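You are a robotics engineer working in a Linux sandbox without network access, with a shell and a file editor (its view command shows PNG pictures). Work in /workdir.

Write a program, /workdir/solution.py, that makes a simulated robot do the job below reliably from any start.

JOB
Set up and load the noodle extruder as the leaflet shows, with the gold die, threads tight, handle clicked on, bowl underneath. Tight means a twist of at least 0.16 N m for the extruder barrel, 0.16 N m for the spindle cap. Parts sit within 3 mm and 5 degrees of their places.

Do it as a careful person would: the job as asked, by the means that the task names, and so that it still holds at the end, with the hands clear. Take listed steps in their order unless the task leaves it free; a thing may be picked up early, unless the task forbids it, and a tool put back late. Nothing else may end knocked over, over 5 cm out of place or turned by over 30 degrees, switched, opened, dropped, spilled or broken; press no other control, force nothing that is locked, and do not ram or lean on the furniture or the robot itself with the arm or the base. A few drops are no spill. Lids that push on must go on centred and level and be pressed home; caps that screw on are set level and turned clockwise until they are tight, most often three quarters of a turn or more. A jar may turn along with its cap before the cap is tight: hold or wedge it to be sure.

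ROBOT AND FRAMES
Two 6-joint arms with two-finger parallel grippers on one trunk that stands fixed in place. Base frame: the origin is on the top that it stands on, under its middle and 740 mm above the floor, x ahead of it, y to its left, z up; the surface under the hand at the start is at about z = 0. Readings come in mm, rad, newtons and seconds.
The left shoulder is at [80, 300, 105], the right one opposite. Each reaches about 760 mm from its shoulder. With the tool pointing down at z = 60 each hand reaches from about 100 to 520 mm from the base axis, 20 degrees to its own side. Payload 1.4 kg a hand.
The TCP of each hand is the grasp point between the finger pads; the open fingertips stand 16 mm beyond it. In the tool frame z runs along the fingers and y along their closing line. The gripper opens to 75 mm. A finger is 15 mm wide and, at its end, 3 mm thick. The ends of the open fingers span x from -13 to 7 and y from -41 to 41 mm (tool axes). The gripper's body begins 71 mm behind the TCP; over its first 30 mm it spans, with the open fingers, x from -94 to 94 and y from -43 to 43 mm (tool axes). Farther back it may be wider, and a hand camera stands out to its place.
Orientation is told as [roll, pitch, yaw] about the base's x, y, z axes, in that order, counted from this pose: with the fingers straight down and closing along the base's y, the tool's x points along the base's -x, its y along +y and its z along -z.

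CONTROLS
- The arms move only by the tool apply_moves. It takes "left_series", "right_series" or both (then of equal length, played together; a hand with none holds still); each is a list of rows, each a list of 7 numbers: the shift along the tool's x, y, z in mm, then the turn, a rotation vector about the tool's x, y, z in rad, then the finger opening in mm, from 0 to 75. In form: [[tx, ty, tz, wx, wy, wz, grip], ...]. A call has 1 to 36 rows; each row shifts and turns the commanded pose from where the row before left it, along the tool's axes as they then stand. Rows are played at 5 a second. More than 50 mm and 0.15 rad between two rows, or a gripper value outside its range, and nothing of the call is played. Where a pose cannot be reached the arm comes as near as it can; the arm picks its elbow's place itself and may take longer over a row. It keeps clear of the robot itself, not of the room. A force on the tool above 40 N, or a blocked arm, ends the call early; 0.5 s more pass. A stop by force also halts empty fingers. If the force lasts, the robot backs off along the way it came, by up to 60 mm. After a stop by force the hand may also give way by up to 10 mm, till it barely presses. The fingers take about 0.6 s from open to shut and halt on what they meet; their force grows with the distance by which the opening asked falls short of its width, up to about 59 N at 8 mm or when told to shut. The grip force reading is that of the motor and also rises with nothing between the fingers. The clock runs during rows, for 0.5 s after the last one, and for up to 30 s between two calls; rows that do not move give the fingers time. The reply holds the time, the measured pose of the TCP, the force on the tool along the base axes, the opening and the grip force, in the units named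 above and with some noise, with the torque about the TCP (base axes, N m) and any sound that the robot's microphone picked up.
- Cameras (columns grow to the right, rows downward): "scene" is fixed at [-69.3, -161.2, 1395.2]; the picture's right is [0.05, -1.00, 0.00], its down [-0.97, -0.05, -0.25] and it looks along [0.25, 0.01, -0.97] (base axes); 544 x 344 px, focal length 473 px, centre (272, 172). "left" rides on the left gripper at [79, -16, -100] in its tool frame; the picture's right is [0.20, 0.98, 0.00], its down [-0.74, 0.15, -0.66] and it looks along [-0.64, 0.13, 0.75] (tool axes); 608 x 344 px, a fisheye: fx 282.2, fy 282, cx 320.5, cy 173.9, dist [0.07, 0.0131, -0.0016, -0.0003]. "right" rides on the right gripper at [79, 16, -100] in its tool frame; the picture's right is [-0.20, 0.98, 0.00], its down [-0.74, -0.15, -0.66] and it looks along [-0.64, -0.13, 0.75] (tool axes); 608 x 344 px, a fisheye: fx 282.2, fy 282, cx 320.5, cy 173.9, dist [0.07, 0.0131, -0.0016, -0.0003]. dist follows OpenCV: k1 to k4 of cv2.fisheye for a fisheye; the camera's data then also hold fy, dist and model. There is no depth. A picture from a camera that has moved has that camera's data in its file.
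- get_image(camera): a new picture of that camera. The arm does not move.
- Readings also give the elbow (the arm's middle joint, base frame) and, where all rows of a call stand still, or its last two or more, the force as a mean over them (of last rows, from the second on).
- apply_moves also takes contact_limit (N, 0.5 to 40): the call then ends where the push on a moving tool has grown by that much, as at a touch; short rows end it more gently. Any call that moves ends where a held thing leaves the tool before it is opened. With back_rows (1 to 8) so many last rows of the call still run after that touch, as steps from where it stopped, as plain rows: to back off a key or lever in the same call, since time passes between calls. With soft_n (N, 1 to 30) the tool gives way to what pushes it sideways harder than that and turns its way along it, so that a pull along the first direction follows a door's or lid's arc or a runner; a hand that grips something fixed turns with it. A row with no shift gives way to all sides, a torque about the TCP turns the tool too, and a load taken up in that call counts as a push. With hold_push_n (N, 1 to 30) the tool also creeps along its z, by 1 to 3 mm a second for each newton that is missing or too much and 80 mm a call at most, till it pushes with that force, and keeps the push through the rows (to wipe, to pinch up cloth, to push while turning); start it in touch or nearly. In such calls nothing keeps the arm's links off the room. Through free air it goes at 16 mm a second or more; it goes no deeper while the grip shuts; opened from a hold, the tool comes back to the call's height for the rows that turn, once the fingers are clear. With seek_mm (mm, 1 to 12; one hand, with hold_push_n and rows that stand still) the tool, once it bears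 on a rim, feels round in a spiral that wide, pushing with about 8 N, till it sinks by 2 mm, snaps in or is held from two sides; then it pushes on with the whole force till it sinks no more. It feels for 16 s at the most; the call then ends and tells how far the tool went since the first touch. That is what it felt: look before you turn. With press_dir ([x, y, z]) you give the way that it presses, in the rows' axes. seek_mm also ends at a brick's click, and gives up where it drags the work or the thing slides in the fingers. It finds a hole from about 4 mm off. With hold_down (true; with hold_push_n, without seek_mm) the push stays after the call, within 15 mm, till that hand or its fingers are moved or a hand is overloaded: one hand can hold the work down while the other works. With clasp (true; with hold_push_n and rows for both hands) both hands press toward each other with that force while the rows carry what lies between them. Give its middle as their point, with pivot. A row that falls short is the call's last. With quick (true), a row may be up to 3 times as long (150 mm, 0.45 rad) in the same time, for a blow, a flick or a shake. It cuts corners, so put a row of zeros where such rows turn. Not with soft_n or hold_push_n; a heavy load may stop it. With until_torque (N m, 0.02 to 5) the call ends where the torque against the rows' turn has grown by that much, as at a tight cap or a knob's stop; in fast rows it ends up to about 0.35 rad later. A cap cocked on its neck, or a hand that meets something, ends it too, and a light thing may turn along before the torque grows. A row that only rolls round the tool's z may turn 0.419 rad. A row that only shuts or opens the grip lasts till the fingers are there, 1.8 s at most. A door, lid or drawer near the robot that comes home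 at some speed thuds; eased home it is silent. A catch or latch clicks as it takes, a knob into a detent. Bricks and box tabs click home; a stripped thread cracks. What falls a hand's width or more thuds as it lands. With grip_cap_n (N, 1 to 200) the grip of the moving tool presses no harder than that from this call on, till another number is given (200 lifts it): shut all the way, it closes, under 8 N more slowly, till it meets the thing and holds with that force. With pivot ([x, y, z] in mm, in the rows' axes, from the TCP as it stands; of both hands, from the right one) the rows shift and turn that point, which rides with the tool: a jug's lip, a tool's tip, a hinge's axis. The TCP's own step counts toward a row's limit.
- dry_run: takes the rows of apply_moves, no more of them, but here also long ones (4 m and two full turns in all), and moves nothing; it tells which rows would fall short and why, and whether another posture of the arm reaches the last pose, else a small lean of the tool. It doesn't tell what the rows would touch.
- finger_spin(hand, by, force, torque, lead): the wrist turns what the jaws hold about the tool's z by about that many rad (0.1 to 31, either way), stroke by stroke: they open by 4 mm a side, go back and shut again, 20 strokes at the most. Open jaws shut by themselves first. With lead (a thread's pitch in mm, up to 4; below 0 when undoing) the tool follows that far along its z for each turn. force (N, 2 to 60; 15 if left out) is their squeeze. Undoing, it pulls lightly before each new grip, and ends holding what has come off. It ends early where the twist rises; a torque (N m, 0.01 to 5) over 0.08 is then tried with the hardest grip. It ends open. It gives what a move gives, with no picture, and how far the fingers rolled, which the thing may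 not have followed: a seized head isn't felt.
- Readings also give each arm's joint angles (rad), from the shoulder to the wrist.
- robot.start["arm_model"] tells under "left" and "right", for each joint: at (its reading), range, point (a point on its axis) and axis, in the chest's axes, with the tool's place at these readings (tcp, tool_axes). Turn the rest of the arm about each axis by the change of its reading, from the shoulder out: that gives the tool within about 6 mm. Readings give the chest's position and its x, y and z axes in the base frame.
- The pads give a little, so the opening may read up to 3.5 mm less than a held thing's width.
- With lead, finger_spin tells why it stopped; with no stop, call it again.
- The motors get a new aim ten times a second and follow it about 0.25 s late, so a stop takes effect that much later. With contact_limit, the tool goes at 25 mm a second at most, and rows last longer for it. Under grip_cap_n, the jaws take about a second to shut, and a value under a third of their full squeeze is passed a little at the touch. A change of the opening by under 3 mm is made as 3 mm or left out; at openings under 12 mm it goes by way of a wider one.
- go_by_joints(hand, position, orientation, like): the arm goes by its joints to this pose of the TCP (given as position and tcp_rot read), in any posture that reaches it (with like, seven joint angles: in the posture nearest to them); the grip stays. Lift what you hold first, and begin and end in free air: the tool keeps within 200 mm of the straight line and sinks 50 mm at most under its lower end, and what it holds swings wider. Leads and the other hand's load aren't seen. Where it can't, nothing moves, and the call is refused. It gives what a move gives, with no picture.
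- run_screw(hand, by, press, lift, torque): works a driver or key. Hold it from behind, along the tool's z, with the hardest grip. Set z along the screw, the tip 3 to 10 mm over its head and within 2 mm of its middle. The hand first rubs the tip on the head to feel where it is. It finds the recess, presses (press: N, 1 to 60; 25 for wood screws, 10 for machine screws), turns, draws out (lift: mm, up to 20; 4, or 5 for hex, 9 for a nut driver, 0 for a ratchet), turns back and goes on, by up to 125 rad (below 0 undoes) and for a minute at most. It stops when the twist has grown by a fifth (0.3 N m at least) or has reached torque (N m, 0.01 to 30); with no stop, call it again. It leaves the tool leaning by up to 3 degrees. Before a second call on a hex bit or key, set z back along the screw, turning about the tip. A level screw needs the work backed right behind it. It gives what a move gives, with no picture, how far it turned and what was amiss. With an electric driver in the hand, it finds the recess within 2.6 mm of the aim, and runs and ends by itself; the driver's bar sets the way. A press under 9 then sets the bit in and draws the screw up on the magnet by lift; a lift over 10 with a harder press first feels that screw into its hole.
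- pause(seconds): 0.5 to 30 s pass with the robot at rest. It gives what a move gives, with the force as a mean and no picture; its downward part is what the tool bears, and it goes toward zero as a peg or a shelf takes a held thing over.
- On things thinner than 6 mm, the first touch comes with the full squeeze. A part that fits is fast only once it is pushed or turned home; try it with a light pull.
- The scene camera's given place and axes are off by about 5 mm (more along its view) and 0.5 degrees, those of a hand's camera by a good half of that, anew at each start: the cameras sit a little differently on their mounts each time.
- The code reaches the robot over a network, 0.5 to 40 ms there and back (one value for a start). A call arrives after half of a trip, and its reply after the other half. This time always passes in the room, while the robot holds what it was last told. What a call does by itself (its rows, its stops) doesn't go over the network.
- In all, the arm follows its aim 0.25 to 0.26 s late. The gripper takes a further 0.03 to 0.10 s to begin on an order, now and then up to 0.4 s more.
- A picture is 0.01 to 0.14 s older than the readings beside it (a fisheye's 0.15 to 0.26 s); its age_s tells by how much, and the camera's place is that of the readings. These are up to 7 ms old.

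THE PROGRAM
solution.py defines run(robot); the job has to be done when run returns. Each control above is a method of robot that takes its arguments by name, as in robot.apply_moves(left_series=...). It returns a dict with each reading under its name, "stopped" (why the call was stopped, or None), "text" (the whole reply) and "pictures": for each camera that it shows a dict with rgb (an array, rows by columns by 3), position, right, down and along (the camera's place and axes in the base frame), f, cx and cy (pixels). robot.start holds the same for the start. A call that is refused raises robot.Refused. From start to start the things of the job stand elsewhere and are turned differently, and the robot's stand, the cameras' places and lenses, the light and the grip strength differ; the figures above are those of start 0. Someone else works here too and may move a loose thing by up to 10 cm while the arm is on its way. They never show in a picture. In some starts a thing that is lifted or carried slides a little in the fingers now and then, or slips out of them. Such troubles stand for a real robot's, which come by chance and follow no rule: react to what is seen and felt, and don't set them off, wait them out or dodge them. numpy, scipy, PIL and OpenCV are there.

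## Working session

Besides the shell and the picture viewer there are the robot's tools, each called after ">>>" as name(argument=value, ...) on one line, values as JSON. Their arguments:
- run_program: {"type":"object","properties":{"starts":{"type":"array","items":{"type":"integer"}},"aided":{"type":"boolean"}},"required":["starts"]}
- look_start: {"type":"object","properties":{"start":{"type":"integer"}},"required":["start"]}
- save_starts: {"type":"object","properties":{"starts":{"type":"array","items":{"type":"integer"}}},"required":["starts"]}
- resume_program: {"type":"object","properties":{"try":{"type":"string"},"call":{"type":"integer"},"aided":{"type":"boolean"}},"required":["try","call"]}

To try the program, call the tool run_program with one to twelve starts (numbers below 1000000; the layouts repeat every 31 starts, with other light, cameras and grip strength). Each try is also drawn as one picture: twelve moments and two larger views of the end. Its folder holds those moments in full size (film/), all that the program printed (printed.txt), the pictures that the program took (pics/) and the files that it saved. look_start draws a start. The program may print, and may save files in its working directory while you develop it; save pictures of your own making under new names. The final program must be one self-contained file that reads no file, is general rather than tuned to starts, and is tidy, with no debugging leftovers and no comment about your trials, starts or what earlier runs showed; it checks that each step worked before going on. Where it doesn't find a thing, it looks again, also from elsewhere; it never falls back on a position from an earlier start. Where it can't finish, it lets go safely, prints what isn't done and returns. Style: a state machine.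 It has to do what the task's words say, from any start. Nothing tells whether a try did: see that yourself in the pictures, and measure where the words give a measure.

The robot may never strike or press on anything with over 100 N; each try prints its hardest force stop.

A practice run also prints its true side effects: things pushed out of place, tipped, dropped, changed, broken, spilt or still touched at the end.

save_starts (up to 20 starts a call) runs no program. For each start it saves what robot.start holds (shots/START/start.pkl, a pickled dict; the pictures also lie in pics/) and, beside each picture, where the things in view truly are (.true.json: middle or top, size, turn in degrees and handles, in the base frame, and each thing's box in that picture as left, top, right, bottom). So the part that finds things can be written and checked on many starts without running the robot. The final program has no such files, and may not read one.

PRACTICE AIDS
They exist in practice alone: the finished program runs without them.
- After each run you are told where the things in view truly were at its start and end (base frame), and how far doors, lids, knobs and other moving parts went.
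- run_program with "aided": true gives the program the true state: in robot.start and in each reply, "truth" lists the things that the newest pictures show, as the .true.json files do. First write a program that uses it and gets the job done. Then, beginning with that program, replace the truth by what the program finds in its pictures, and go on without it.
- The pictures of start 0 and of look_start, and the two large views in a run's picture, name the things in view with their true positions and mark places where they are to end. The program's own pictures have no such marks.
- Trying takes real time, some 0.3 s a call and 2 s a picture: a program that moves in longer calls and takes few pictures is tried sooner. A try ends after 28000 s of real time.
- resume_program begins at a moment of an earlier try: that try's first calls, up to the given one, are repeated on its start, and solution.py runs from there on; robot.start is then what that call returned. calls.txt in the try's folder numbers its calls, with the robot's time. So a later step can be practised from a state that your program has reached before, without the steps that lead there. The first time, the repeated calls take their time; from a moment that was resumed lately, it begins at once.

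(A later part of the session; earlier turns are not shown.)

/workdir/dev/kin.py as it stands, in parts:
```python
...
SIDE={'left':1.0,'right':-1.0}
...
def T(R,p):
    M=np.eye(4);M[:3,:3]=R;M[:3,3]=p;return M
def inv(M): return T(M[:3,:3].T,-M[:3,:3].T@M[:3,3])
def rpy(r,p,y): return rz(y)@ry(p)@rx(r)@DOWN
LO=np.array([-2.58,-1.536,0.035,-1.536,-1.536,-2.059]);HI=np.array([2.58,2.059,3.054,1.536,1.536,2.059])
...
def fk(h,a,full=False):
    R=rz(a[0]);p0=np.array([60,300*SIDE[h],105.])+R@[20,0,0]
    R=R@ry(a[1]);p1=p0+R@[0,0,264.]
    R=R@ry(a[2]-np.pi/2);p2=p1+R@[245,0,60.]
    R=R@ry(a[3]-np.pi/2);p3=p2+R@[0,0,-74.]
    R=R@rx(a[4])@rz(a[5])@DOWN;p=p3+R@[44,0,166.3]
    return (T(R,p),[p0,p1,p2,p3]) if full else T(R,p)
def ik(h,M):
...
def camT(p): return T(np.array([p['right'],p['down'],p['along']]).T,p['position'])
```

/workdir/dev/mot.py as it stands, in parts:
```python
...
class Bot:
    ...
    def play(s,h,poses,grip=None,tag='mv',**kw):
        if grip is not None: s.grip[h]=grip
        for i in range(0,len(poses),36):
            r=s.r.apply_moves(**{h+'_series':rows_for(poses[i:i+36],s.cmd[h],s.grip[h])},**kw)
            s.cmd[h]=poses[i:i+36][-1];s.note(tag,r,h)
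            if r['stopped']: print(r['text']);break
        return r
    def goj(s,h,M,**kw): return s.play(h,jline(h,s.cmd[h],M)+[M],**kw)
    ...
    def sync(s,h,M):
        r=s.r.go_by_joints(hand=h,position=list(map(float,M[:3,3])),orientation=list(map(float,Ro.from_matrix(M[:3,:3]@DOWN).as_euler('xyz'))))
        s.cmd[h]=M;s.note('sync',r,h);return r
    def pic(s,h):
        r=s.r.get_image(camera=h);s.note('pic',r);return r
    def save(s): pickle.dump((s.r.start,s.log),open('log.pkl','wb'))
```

```bash
cd /workdir; ls -R runs/004_start0 | head -70; head -c 2500 runs/004_start0/printed.txt; cat runs/004_start0/calls.txt | cut -c1-200 | head -8
```

```text
runs/004_start0:
calls.txt
film
film.png
log.pkl
pics
printed.txt
solution.py

runs/004_start0/film:
00_0s.png
01_0s.png
02_6s.png
03_6s.png
04_6s.png
05_6s.png
06_12s.png
07_12s.png
08_12s.png
09_12s.png
10_16s.png
11_16s.png

runs/004_start0/pics:
000_left.json
000_left.png
000_right.json
000_right.png
000_scene.json
000_scene.png
008_left.json
008_left.png
010_left.json
010_left.png
012_left.json
012_left.png
014_left.json
014_left.png
017_left.json
017_left.png
019_right.json
019_right.png
021_right.json
021_right.png
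023_right.json
023_right.png
/workdir/runs/004_start0 ['Refused', '_answer', '_n', 'start']
mv left t0.9 err [ 0.1 -0.3  0. ] [-0.    -0.115 -0.115] dq [-0.  -0.   0.1 -0.   0.   0. ] F [0.7, 0.4, 1.1] Tq [0.01, 0.04, 0.01] w 75.0 0.0 None []
time: 0.9
left_position: [397.3, 296.2, 116.4]
left_tcp_rot: [-0.005, 0.012, -0.002]
left_force: [0.7, 0.4, 1.1]
left_mean force: [0.04, -0.15, -0.05]
left_torque: [0.01, 0.04, 0.01]
left_grip_width: 75.0
left_grip_force: 0.0
left_joint angles: [0.007, 0.44, 0.0, 1.323, 1.393, 1.566, 0.007]
left_elbow: [192.0, 298.9, 344.0]
right_position: [396.3, -296.6, 121.7]
right_tcp_rot: [0.004, 0.028, 0.003]
right_force: [0.4, 0.2, 0.5]
right_mean force: [0.16, 0.02, 0.02]
right_torque: [0.02, -0.02, 0.01]
right_grip_width: 75.0
right_grip_force: 0.0
right_joint angles: [0.007, 0.452, 0.0, 1.286, 1.431, 1.566, 0.003]
right_elbow: [195.0, -298.8, 342.1]
left joints allow a turn about the tool's z of: [2.094, -2.094]
chest position: [-0.1, -0.2, 105.0]
chest axes: [[1.0, 0.0, 0.0], [0.0, 1.0, 0.0], [0.0, 0.0, 1.0]] ['stopped', 'text', 'time', 'left_position', 'left_tcp_rot', 'left_force', 'left_mean force', 'left_torque', 'left_grip_width', 'left_grip_force', 'left_joint angles', 'left_elbow', 'right_position', 'right_tcp_rot', 'right_force', 'right_mean force', 'right_torque', 'right_grip_width', 'right_grip_force', 'right_joint angles', 'right_elbow', "left joints allow a turn about the tool's z of", 'chest position', 'chest axes', 'truth', 'pictures'] 0.6818411350250244
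mv left t1.9 err [ 0.1 -0.3  0. ] [-0.    -0.115 -0.115] dq [-0.  -0.   0.1 -0.   0.   0. ] F [0.7, -0.5, -0.3] Tq [0.03, 0.0, -0.01] w 75.0 0.1 None []
sync left t2.8 err [0.7 0.3 2.5] [ 0.     0.115 -0.057] dq [ 0.   0.4 -1.1  0.7 -0.1 -0.2] F [2.5, 0.1, 2.6] Tq [-0.05, 0.05, -0.01] w 75.0 0.0 None []
mv left t3.8 err [-0.7  0.5 -0.6] [-0.109  0.458 -0.148] dq [ 0.2  0.3 -0.2  0.3 -0.2 -0.2] F [2.3, 0.1, 1.3] Tq [-0.01, 0.03, -0.01] w 75.0 0.1 None []
mv left t4.7 err [-0.7  0.5 -0.6] [-0.109  0.458 -0.148] dq [ 0.2  0.3 -0.2  0.3 -0.2 -0.2] F [0.8, -0.5, 1.6] Tq [-0.01, 0.06, -0.03] w 75.0 0.0 None []
sync right t5.7 err [ 2.1 -0.5  2.4] [ 0.383 -0.114  0.348] dq [-0.3  0.4 -1.   0.4  0.5  0.4] F [-1.1, -2.1, -0.3] Tq [0.02, -0.04, 0.09] w 75.0 0.1 None []
taken ['stopped', 'text', 'taken', 'truth', 'pictures'] 1.0242435932159424
0.2441517694003319
mv left t7.5 err [-2.4  0.1 -2. ] [-0.113 -0.025 -0.17 ] dq [-0.1 -1.   1.9 -1.  -0.1 -0.1] F [5.4, -3.1, 4.6] Tq [0.02, 0.08, -0.01] w 75.01 0.9 s apply_moves
2 1.9 s apply_moves
3 2.8 s go_by_joints
4 3.8 s apply_moves
5 4.7 s apply_moves
6 5.7 s go_by_joints
7 5.7 s get_image
8 7.5 s apply_moves
```

```bash
cd /workdir; cat > dev/mont.py <<'EOF'
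import sys,cv2,numpy as np,os
# usage: mont.py out cols scale files...
def mont(out,ims,cols,scale=1,labels=None):
    L=[]
    for i,im in enumerate(ims):
        if scale!=1: im=cv2.resize(im,None,fx=scale,fy=scale,interpolation=cv2.INTER_CUBIC if scale>1 else cv2.INTER_AREA)
        im=im.copy()
        if labels: cv2.putText(im,str(labels[i]),(4,16),0,0.5,(0,0,255),1,cv2.LINE_AA)
        L.append(im)
    H=max(i.shape[0] for i in L);W=max(i.shape[1] for i in L)
    L=[cv2.copyMakeBorder(i,0,H-i.shape[0],0,W-i.shape[1],0) for i in L]
    while len(L)%cols: L.append(np.zeros_like(L[0]))
    cv2.imwrite(out,np.vstack([np.hstack(L[i:i+cols]) for i in range(0,len(L),cols)]))
if __name__=='__main__':
    f=sys.argv[4:];mont(sys.argv[1],[cv2.imread(x) for x in f],int(sys.argv[2]),float(sys.argv[3]),[os.path.basename(x)[:-4] for x in f])
EOF
python3 -c "
import sys;sys.path.insert(0,'dev')
from mont import *
f=['008_left','010_left','012_left','014_left','017_left','019_right','021_right','023_right']
mont('view/a.png',[cv2.imread(f'runs/004_start0/pics/{x}.png')[::-1,::-1] for x in f],2,1,f)"
```

```text
(no output)
```

View /workdir/view/a.png

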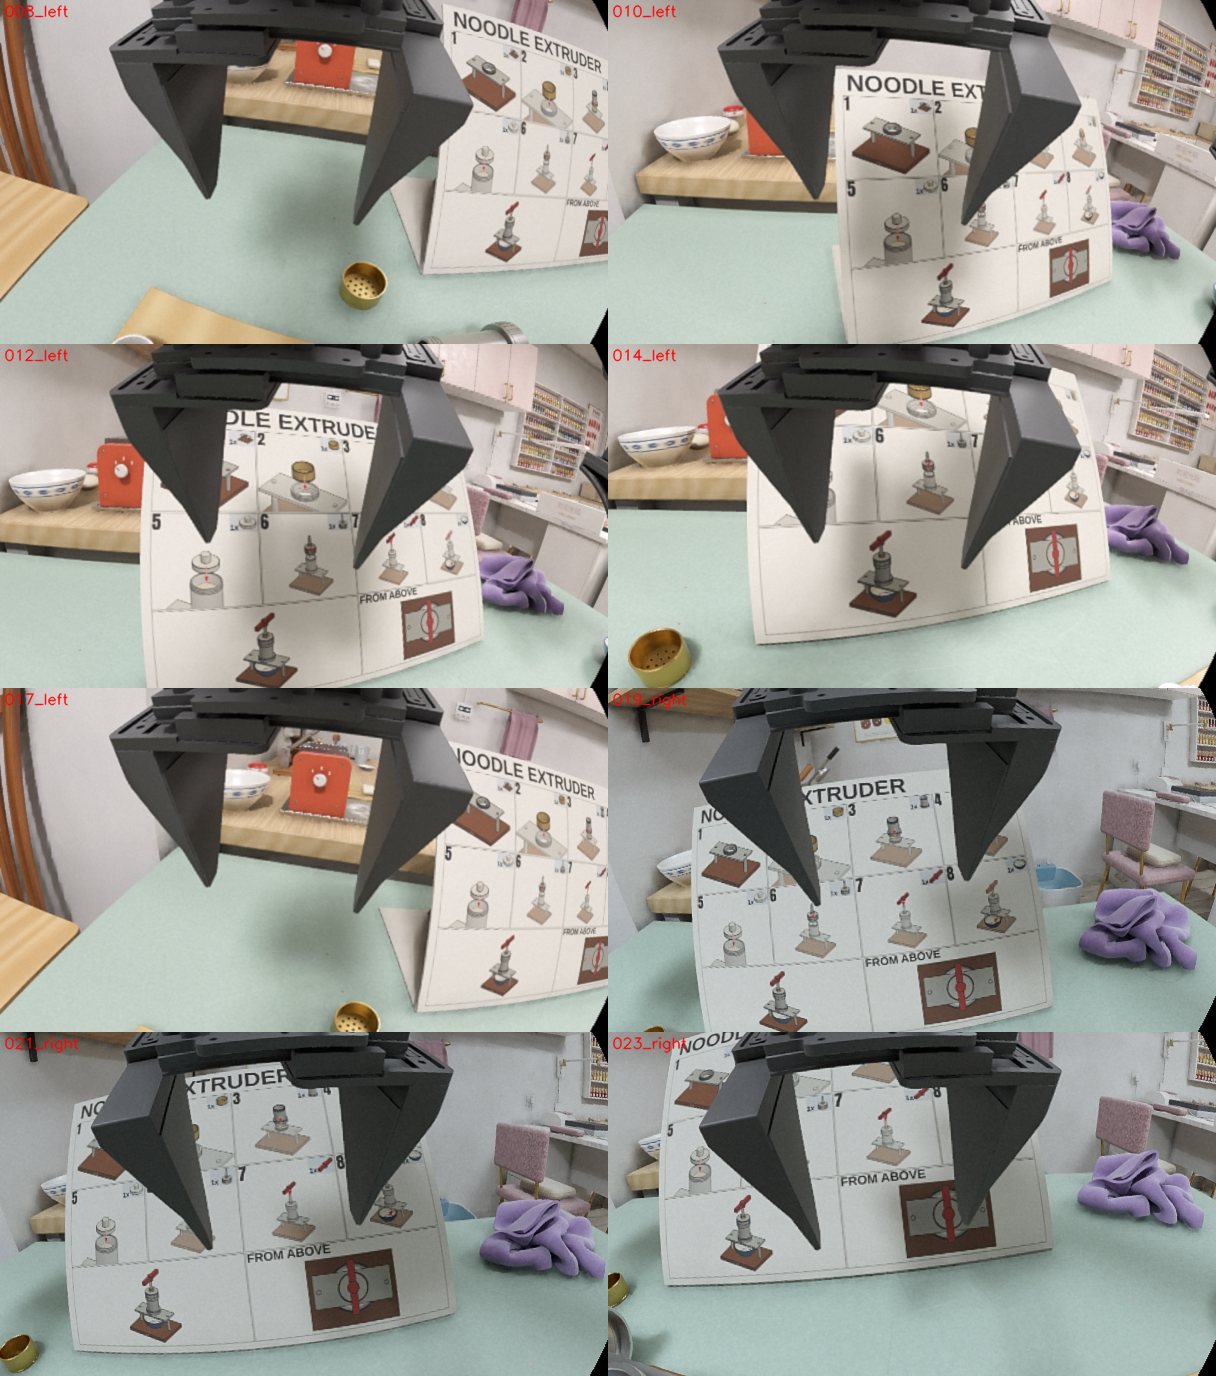

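```bash
cd /workdir; python3 -c "
import sys;sys.path.insert(0,'dev')
from mont import *
def g(x,x0,y0,w=110,h=110): return cv2.imread(f'runs/004_start0/pics/{x}.png')[::-1,::-1][y0:y0+h,x0:x0+w]
mont('view/a.png',[g('010_left',230,85),g('012_left',250,80),g('021_right',225,40),g('012_left',150,165),g('014_left',265,80),g('023_right',225,50),g('019_right',335,160),g('014_left',220,175),g('021_right',298,200)],3,4)"
```

```text
(no output)
```

View /workdir/view/a.png

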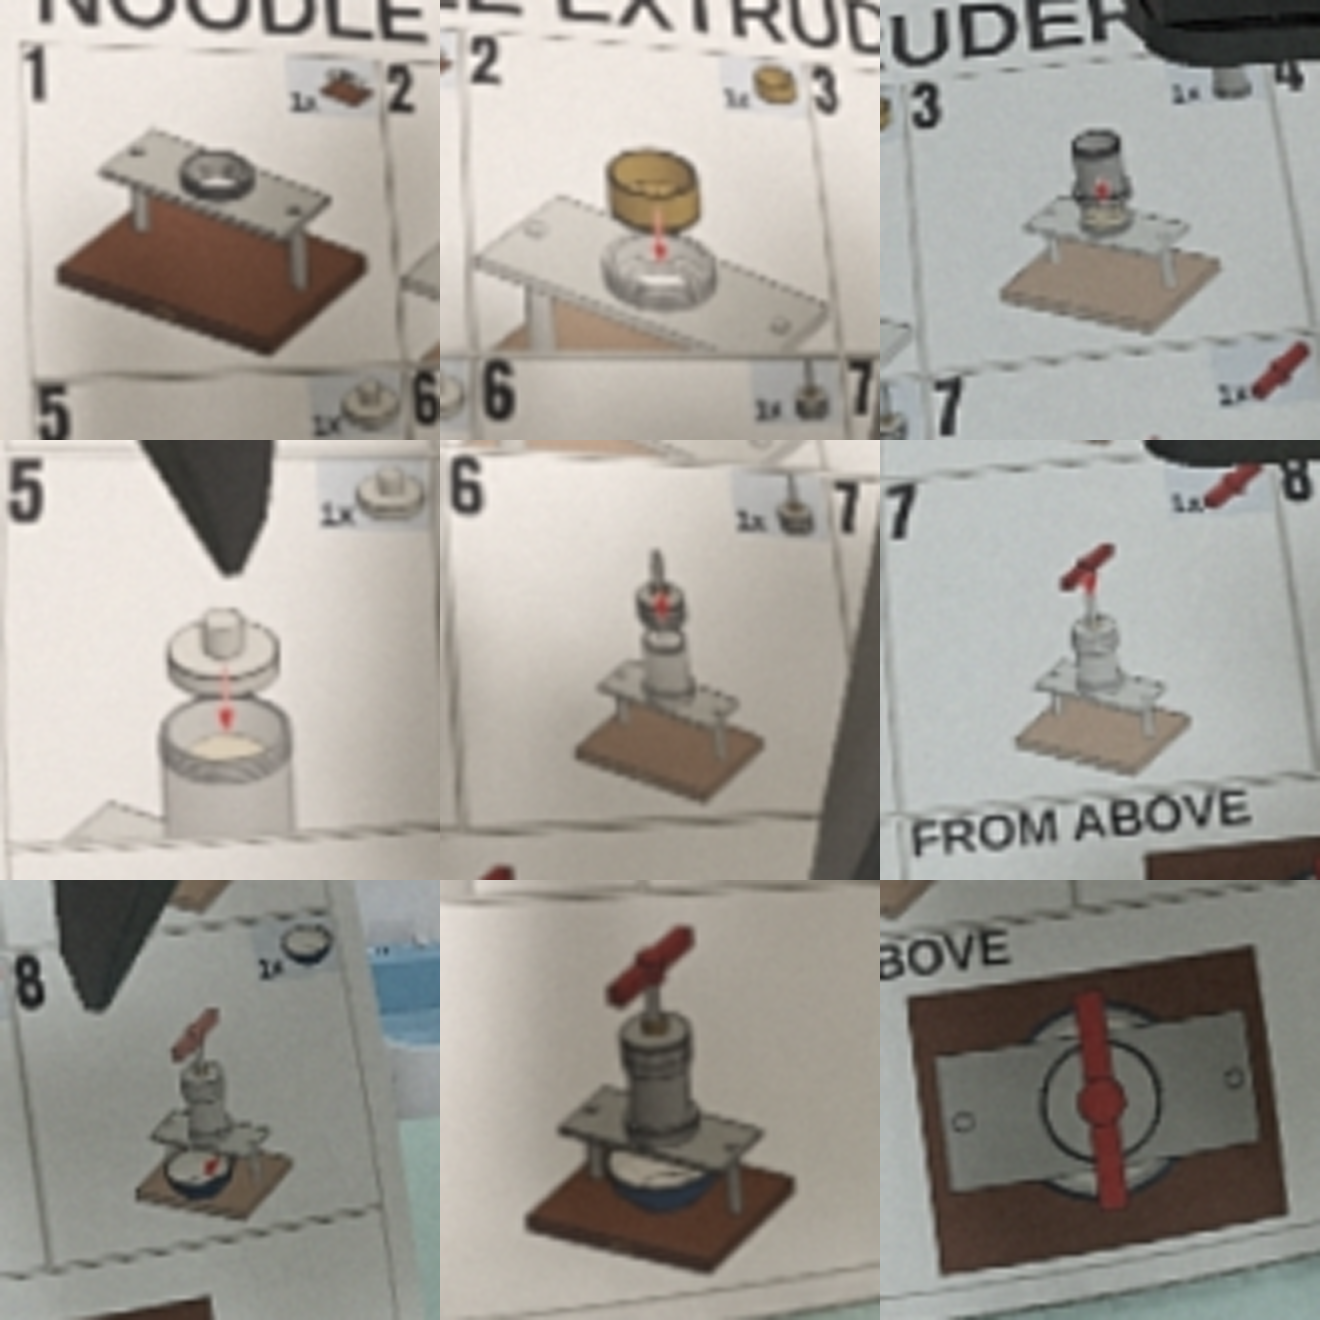

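```bash
cd /workdir; cat >> dev/mot.py <<'EOF'
CAM={'left':T(np.array([[0.2025,-0.7386,-0.6430],[0.9793,0.1523,0.1335],[-0.0007,-0.6567,0.7541]]),[79,-16,-100.2]),
     'right':T(np.array([[-0.2025,-0.7386,-0.6430],[0.9793,-0.1523,-0.1335],[0.0007,-0.6567,0.7541]]),[79,16,-100.2])}
for h in CAM: CAM[h][:3,:3]=Ro.from_matrix(CAM[h][:3,:3]).as_matrix()
HULL=np.array([[0,41,16],[0,-41,16],[-94,43,-71],[-94,-43,-71],[94,43,-71],[94,-43,-71],[100,0,-100],[-44,0,-166]])
def rand_view(h,target,dmin,dmax,rng,zmin=110,xmax=470):
    for _ in range(200000):
        a=rng.uniform(LO+0.06,HI-0.06)
        a[0]=rng.uniform(-1.5,1.5);a[1]=rng.uniform(-0.6,1.2);a[2]=rng.uniform(0.9,2.6);a[3]=rng.uniform(0.3,1.48);a[4]=rng.uniform(-.9,.9)
        M=fk(h,a);C=M@CAM[h];v=(inv(C)@[*target,1])[:3];d=np.linalg.norm(v)
        if not(dmin<d<dmax) or v[2]<0: continue
        if not(-0.45<v[1]/v[2]<-0.15 and abs(v[0]/v[2])<0.5): continue
        P=HULL@M[:3,:3].T+M[:3,3]
        if P[:,2].min()<zmin or P[:,0].max()>xmax+0.5*P[:,2].min() or P[:,0].min()<130 or (P[:,1]*SIDE[h]).min()<-150: continue
        return M
EOF
cat > solution.py <<'EOF'
import sys,os,time
sys.path.insert(0,'/workdir/dev')
from mot import *
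def run(robot):
    b=Bot(robot);rng=np.random.default_rng(0)
    th={t['name']:t for t in robot.start['truth']}
    b.sync('left',T(rpy(0,-0.3,0),[380,280,170]))
    b.sync('right',T(rpy(0,-0.3,0),[380,-280,170]))
    for h,names in [('left',['noodle extruder stand','extruder barrel','spindle cap','round hole die']),('right',['noodle extruder stand','extruder piston','spindle handle','blue noodle bowl'])]:
        o='left' if h=='right' else 'right'
        b.goj(o,T(rpy(0,-0.5,SIDE[o]*0.8),[280,SIDE[o]*520,220]))
        for n in names:
            c=np.array(th[n]['centre'])
            for k in range(8):
                M=rand_view(h,c,120 if k<5 else 240,210 if k<5 else 400,rng)
                if M is None: continue
                a=ik(h,b.cmd[h]);up=a.copy();up[1]-=0.25;b.goj(h,fk(h,up))
                a=ik(h,M);up=a.copy();up[1]-=0.25;b.goj(h,fk(h,up))
                b.goj(h,M,tag=n);b.play(h,[M],tag='wait');b.pic(h)
    b.save()
EOF
```

```text
(no output)
```

>>> run_program(starts=[0], aided=true)

```text
start 0: the program ran to its end; ended at 425 s after 184 calls; force stops 0; side effects: none; picture: runs/005_start0/film.png
truly, at the start (base frame, mm): noodle extruder stand middle [300.0, -34.0, 47.0], turned -91.0 degrees; round hole die middle [439.0, 204.0, 11.0], turned -8.0 degrees; buckwheat dough roll middle [247.0, -182.0, 39.0], turned -46.0 degrees; extruder piston middle [346.0, -182.0, 20.0], turned -38.0 degrees; blue noodle bowl middle [382.0, -480.0, 23.0], turned 95.0 degrees; extruder barrel middle [355.0, 121.0, 36.0], turned 123.0 degrees; spindle cap middle [241.0, 127.0, 24.0], turned 49.0 degrees; spindle handle middle [300.0, -351.0, 19.0], turned -90.0 degrees; extruder parts board middle [309.0, 247.0, 4.0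], turned -95.0 degrees; slotted die middle [311.0, 376.0, 19.0], turned -95.0 degrees; dough board middle [300.0, -345.0, 4.0], turned -90.0 degrees; noodle extruder leaflet middle [593.0, -61.0, 133.0], turned -82.0 degrees; purple towel middle [641.0, -490.0, 23.0], its own corners [[645.0, -409.0, 3.0], [530.0, -507.0, 9.0], [741.0, -549.0, 3.0], [609.0, -416.0, 48.0]], 27% lying open
truly, at the end (base frame, mm): noodle extruder stand middle [300.0, -34.0, 47.0], turned -91.0 degrees; round hole die middle [439.0, 204.0, 11.0], turned -8.0 degrees; buckwheat dough roll middle [247.0, -182.0, 39.0], turned -46.0 degrees; extruder piston middle [346.0, -182.0, 20.0], turned -38.0 degrees; blue noodle bowl middle [382.0, -480.0, 23.0], turned 95.0 degrees; extruder barrel middle [355.0, 121.0, 36.0], turned 123.0 degrees; spindle cap middle [241.0, 127.0, 24.0], turned 49.0 degrees; spindle handle middle [300.0, -351.0, 19.0], turned -90.0 degrees; slotted die middle [311.0, 376.0, 19.0], turned -95.0 degrees; purple towel middle [641.0, -490.0, 23.0], its own corners [[645.0, -409.0, 3.0], [530.0, -507.0, 9.0], [741.0, -549.0, 3.0], [609.0, -416.0, 48.0]], 27% lying open; dough board middle [300.0, -345.0, 4.0], turned -90.0 degrees; extruder parts board middle [309.0, 247.0, 4.0], turned -95.0 degrees
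.01, 0.06] w 75.0 0.0 None []
mv right t371.7 err [ 0.712  1.147 -1.037] [-0.165  0.484  0.252] dq [ 0.8  0.  -0.1 -0.1 -0.7 -0.4] F [1.7, -0.2, -0.3] Tq [0.0, 0.05, 0.01] w 75.0 0.0 None []
spindle handle right t372.8 err [1.517 1.86  3.359] [-0.176 -0.493  0.231] dq [ 0.4 -0.4 -0.3  0.2  0.4 -0.3] F [-1.5, 0.5, 0.6] Tq [0.02, -0.01, 0.02] w 75.0 0.1 None []
wait right t373.6 err [1.517 1.86  3.359] [-0.176 -0.493  0.231] dq [ 0.4 -0.4 -0.3  0.2  0.4 -0.3] F [-2.2, 0.4, -0.1] Tq [0.04, -0.02, 0.06] w 75.0 0.0 None []
mv right t404.7 err [1.612 0.647 0.063] [-0.138  0.183 -0.096] dq [ 0.8 -0.1  0.  -0.3 -0.4 -0.8] F [2.2, -0.2, 2.3] Tq [0.02, 0.08, -0.11] w 75.0 0.1 None []
mv right t409.1 err [1.02  0.956 0.132] [ 0.369  0.088 -0.247] dq [-0.1  0.4 -0.2  0.1  0.2 -0.5] F [0.6, -2.0, 1.7] Tq [0.06, 0.03, 0.01] w 75.0 0.0 None []
blue noodle bowl right t410.2 err [-1.016 -0.787  1.678] [ 0.104 -0.382  0.141] dq [-0.1 -0.6  0.1  0.1 -0.   0.2] F [-0.2, -1.5, 0.6] Tq [0.0, 0.04, 0.03] w 75.0 0.1 None []
wait right t411.0 err [-1.016 -0.787  1.578] [ 0.104 -0.382  0.141] dq [-0.1 -0.6  0.1  0.1 -0.   0.2] F [0.2, 0.3, 1.2] Tq [0.0, 0.02, 0.03] w 75.0 0.1 None []
mv right t412.1 err [ 0.22  -1.244 -0.268] [-0.083  0.225 -0.037] dq [-0.7  0.1 -0.  -0.2  0.4  0.7] F [0.0, 1.0, -1.8] Tq [0.02, -0.05, -0.03] w 75.0 0.0 None []
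mv right t414.5 err [-0.603  1.705 -1.396] [0.293 0.094 0.225] dq [ 0.2 -0.3  0.3  0.1  0.2 -0.3] F [-1.4, -0.9, -3.4] Tq [0.03, -0.06, -0.01] w 75.0 0.1 None []
blue noodle bowl right t415.6 err [-1.157  1.151  2.631] [ 0.057 -0.258  0.067] dq [ 0.2 -0.4 -0.3  0.6  0.1 -0.3] F [-1.1, -0.1, -0.8] Tq [0.0, -0.01, 0.0] w 75.0 0.1 None []
wait right t416.4 err [-1.157  1.151  2.631] [ 0.057 -0.258  0.067] dq [ 0.2 -0.4 -0.3  0.6  0.1 -0.3] F [-1.8, 0.3, 0.5] Tq [0.02, 0.01, -0.03] w 75.0 0.0 None []
mv right t417.5 err [ 2.497  1.805 -1.596] [ 0.121  0.65  -0.159] dq [ 0.4  1.1 -0.6  0.8 -0.1 -0.8] F [0.3, 1.1, -0.5] Tq [0.01, -0.02, -0.02] w 75.0 0.0 None []
mv right t422.7 err [-0.415  0.257  0.685] [-0.502 -0.01   0.122] dq [ 0.1 -0.2  0.1 -0.3 -0.2  0.2] F [3.8, -2.9, 5.5] Tq [0.07, 0.14, -0.08] w 75.0 0.1 None []
blue noodle bowl right t424.0 err [0.152 1.81  5.602] [-0.49  -0.623 -0.182] dq [ 0.2 -0.8  0.1 -0.1  0.1 -0.5] F [-0.5, 1.2, 0.3] Tq [0.04, 0.01, 0.02] w 75.0 0.1 None []
wait right t424.8 err [0.152 1.81  5.602] [-0.49  -0.623 -0.182] dq [ 0.2 -0.8  0.1 -0.1  0.1 -0.5] F [-0.9, 0.5, 0.5] Tq [0.03, 0.03, -0.04] w 75.0 0.1 None []
```

```bash
cd /workdir; ls runs/005_start0/pics/*.png | wc -l; python3 -c "
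import sys;sys.path.insert(0,'dev')
from mont import *
from mot import *
st,log=pickle.load(open('runs/005_start0/log.pkl','rb'))
ims=[];lab=[];name=None
for i,(tag,r,c) in enumerate(log):
    if tag not in('mv','wait','pic','sync'): name=tag
    if tag=='pic':
        h=list(r['pictures'])[0];t=[t for t in r['truth'] if t['name']==name][0]
        bx=t.get('box');print(i,h,name,bx)
        if bx is None: continue
        im=r['pictures'][h]['rgb'][:,:,::-1];cx,cy=(bx[0]+bx[2])//2,(bx[1]+bx[3])//2
        s=130 if 'stand' in name else 80
        ims.append(cv2.resize(cv2.getRectSubPix(np.ascontiguousarray(im),(2*s,2*s),(cx,cy))[::-1,::-1],(320,320),interpolation=cv2.INTER_CUBIC));lab.append(i)
mont('view/a.png',ims[:20],5,1,lab[:20]);mont('view/b.png',ims[20:],5,1,lab[20:])
"
```

```text
39
7 left noodle extruder stand None
12 left noodle extruder stand None
17 left noodle extruder stand None
22 left noodle extruder stand None
27 left noodle extruder stand None
32 left noodle extruder stand None
37 left noodle extruder stand None
42 left noodle extruder stand None
47 left extruder barrel None
52 left extruder barrel None
57 left extruder barrel None
62 left extruder barrel None
67 left extruder barrel None
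72 left spindle cap None
77 left spindle cap None
82 left spindle cap None
87 left round hole die None
92 left round hole die None
97 left round hole die None
103 right noodle extruder stand None
108 right noodle extruder stand None
113 right noodle extruder stand None
118 right noodle extruder stand None
123 right noodle extruder stand None
128 right noodle extruder stand None
133 right noodle extruder stand None
138 right noodle extruder stand None
143 right extruder piston None
148 right extruder piston None
153 right extruder piston None
158 right spindle handle None
163 right spindle handle None
168 right spindle handle None
173 right blue noodle bowl None
178 right blue noodle bowl None
183 right blue noodle bowl NoneTraceback (most recent call last):
  File "<string>", line 16, in <module>
    mont('view/a.png',ims[:20],5,1,lab[:20]);mont('view/b.png',ims[20:],5,1,lab[20:])
    ~~~~^^^^^^^^^^^^^^^^^^^^^^^^^^^^^^^^^^^^
  File "/workdir/dev/mont.py", line 10, in mont
    H=max(i.shape[0] for i in L);W=max(i.shape[1] for i in L)
ValueError: max() iterable argument is empty
```

View /workdir/view/a.png

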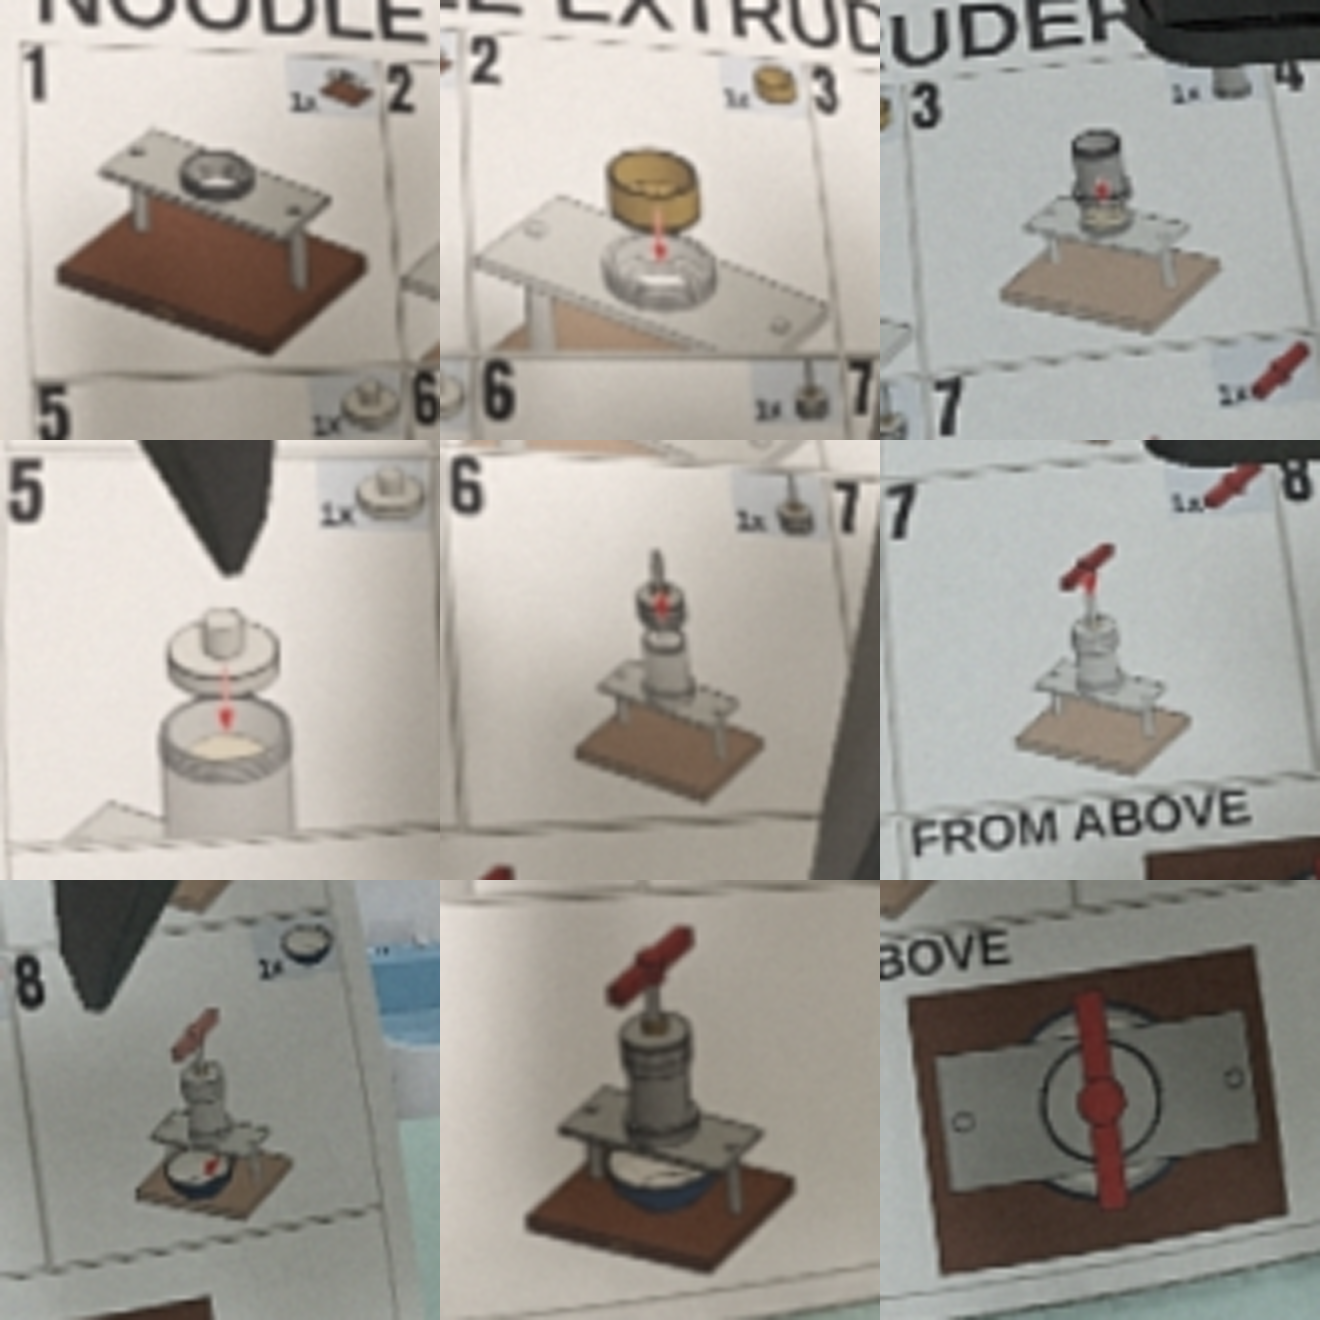

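View /workdir/view/b.png

```text
The path /workdir/view/b.png does not exist. Please provide a valid path.
```

```bash
cd /workdir; cat >> dev/mot.py <<'EOF'
def proj(pic,C,X):
    v=(np.asarray(X,float)-C[:3,3])@C[:3,:3]
    if pic.get('model')!='fisheye': return np.stack([pic['cx']+pic['f']*v[...,0]/v[...,2],pic['cy']+pic['f']*v[...,1]/v[...,2]],-1)
    r=np.hypot(v[...,0],v[...,1])+1e-12;th=np.arctan2(r,v[...,2]);k=pic['dist'];t2=th*th
    s=th*(1+t2*(k[0]+t2*(k[1]+t2*(k[2]+t2*k[3]))))/r
    return np.stack([pic['cx']+pic['f']*s*v[...,0],pic['cy']+pic['fy']*s*v[...,1]],-1)
def unproj(pic,uv):
    uv=np.asarray(uv,float);x=(uv[...,0]-pic['cx'])/pic['f'];y=(uv[...,1]-pic['cy'])/pic.get('fy',pic['f'])
    if pic.get('model')!='fisheye':
        v=np.stack([x,y,np.ones_like(x)],-1);return v/np.linalg.norm(v,axis=-1,keepdims=True)
    r=np.hypot(x,y)+1e-12;th=r.copy();k=pic['dist']
    for _ in range(8):
        t2=th*th;th=r/(1+t2*(k[0]+t2*(k[1]+t2*(k[2]+t2*k[3]))))
    return np.stack([np.sin(th)*x/r,np.sin(th)*y/r,np.cos(th)],-1)
EOF
rm view/a.png; python3 -c "
import sys;sys.path.insert(0,'dev')
from mont import *
from mot import *
st,log=pickle.load(open('runs/005_start0/log.pkl','rb'))
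ims=[];lab=[];name=None
for i,(tag,r,c) in enumerate(log):
    if tag not in('mv','wait','pic','sync'): name=tag
    if tag=='pic':
        h=list(r['pictures'])[0];t=[t for t in r['truth'] if t['name']==name][0]
        if i==7: print(t,r['taken'])
        p=r['pictures'][h];im=p['rgb'][:,:,::-1];cx,cy=proj(p,camT(p),t['centre'])
        s=130 if 'stand' in name else 80
        ims.append(cv2.resize(cv2.getRectSubPix(np.ascontiguousarray(im),(2*s,2*s),(cx,cy))[::-1,::-1],(320,320),interpolation=cv2.INTER_CUBIC));lab.append(i)
mont('view/a.png',ims[:20],5,1,lab[:20]);mont('view/b.png',ims[20:],4,1,lab[20:])
"
```

```text
{'name': 'noodle extruder stand', 'centre': [300.0, -34.0, 47.0], 'size': [180.0, 140.0, 93.0], 'yaw': -91.0, 'tilt': 0, 'foot_top_z': [0.0, 93.0]} 
```

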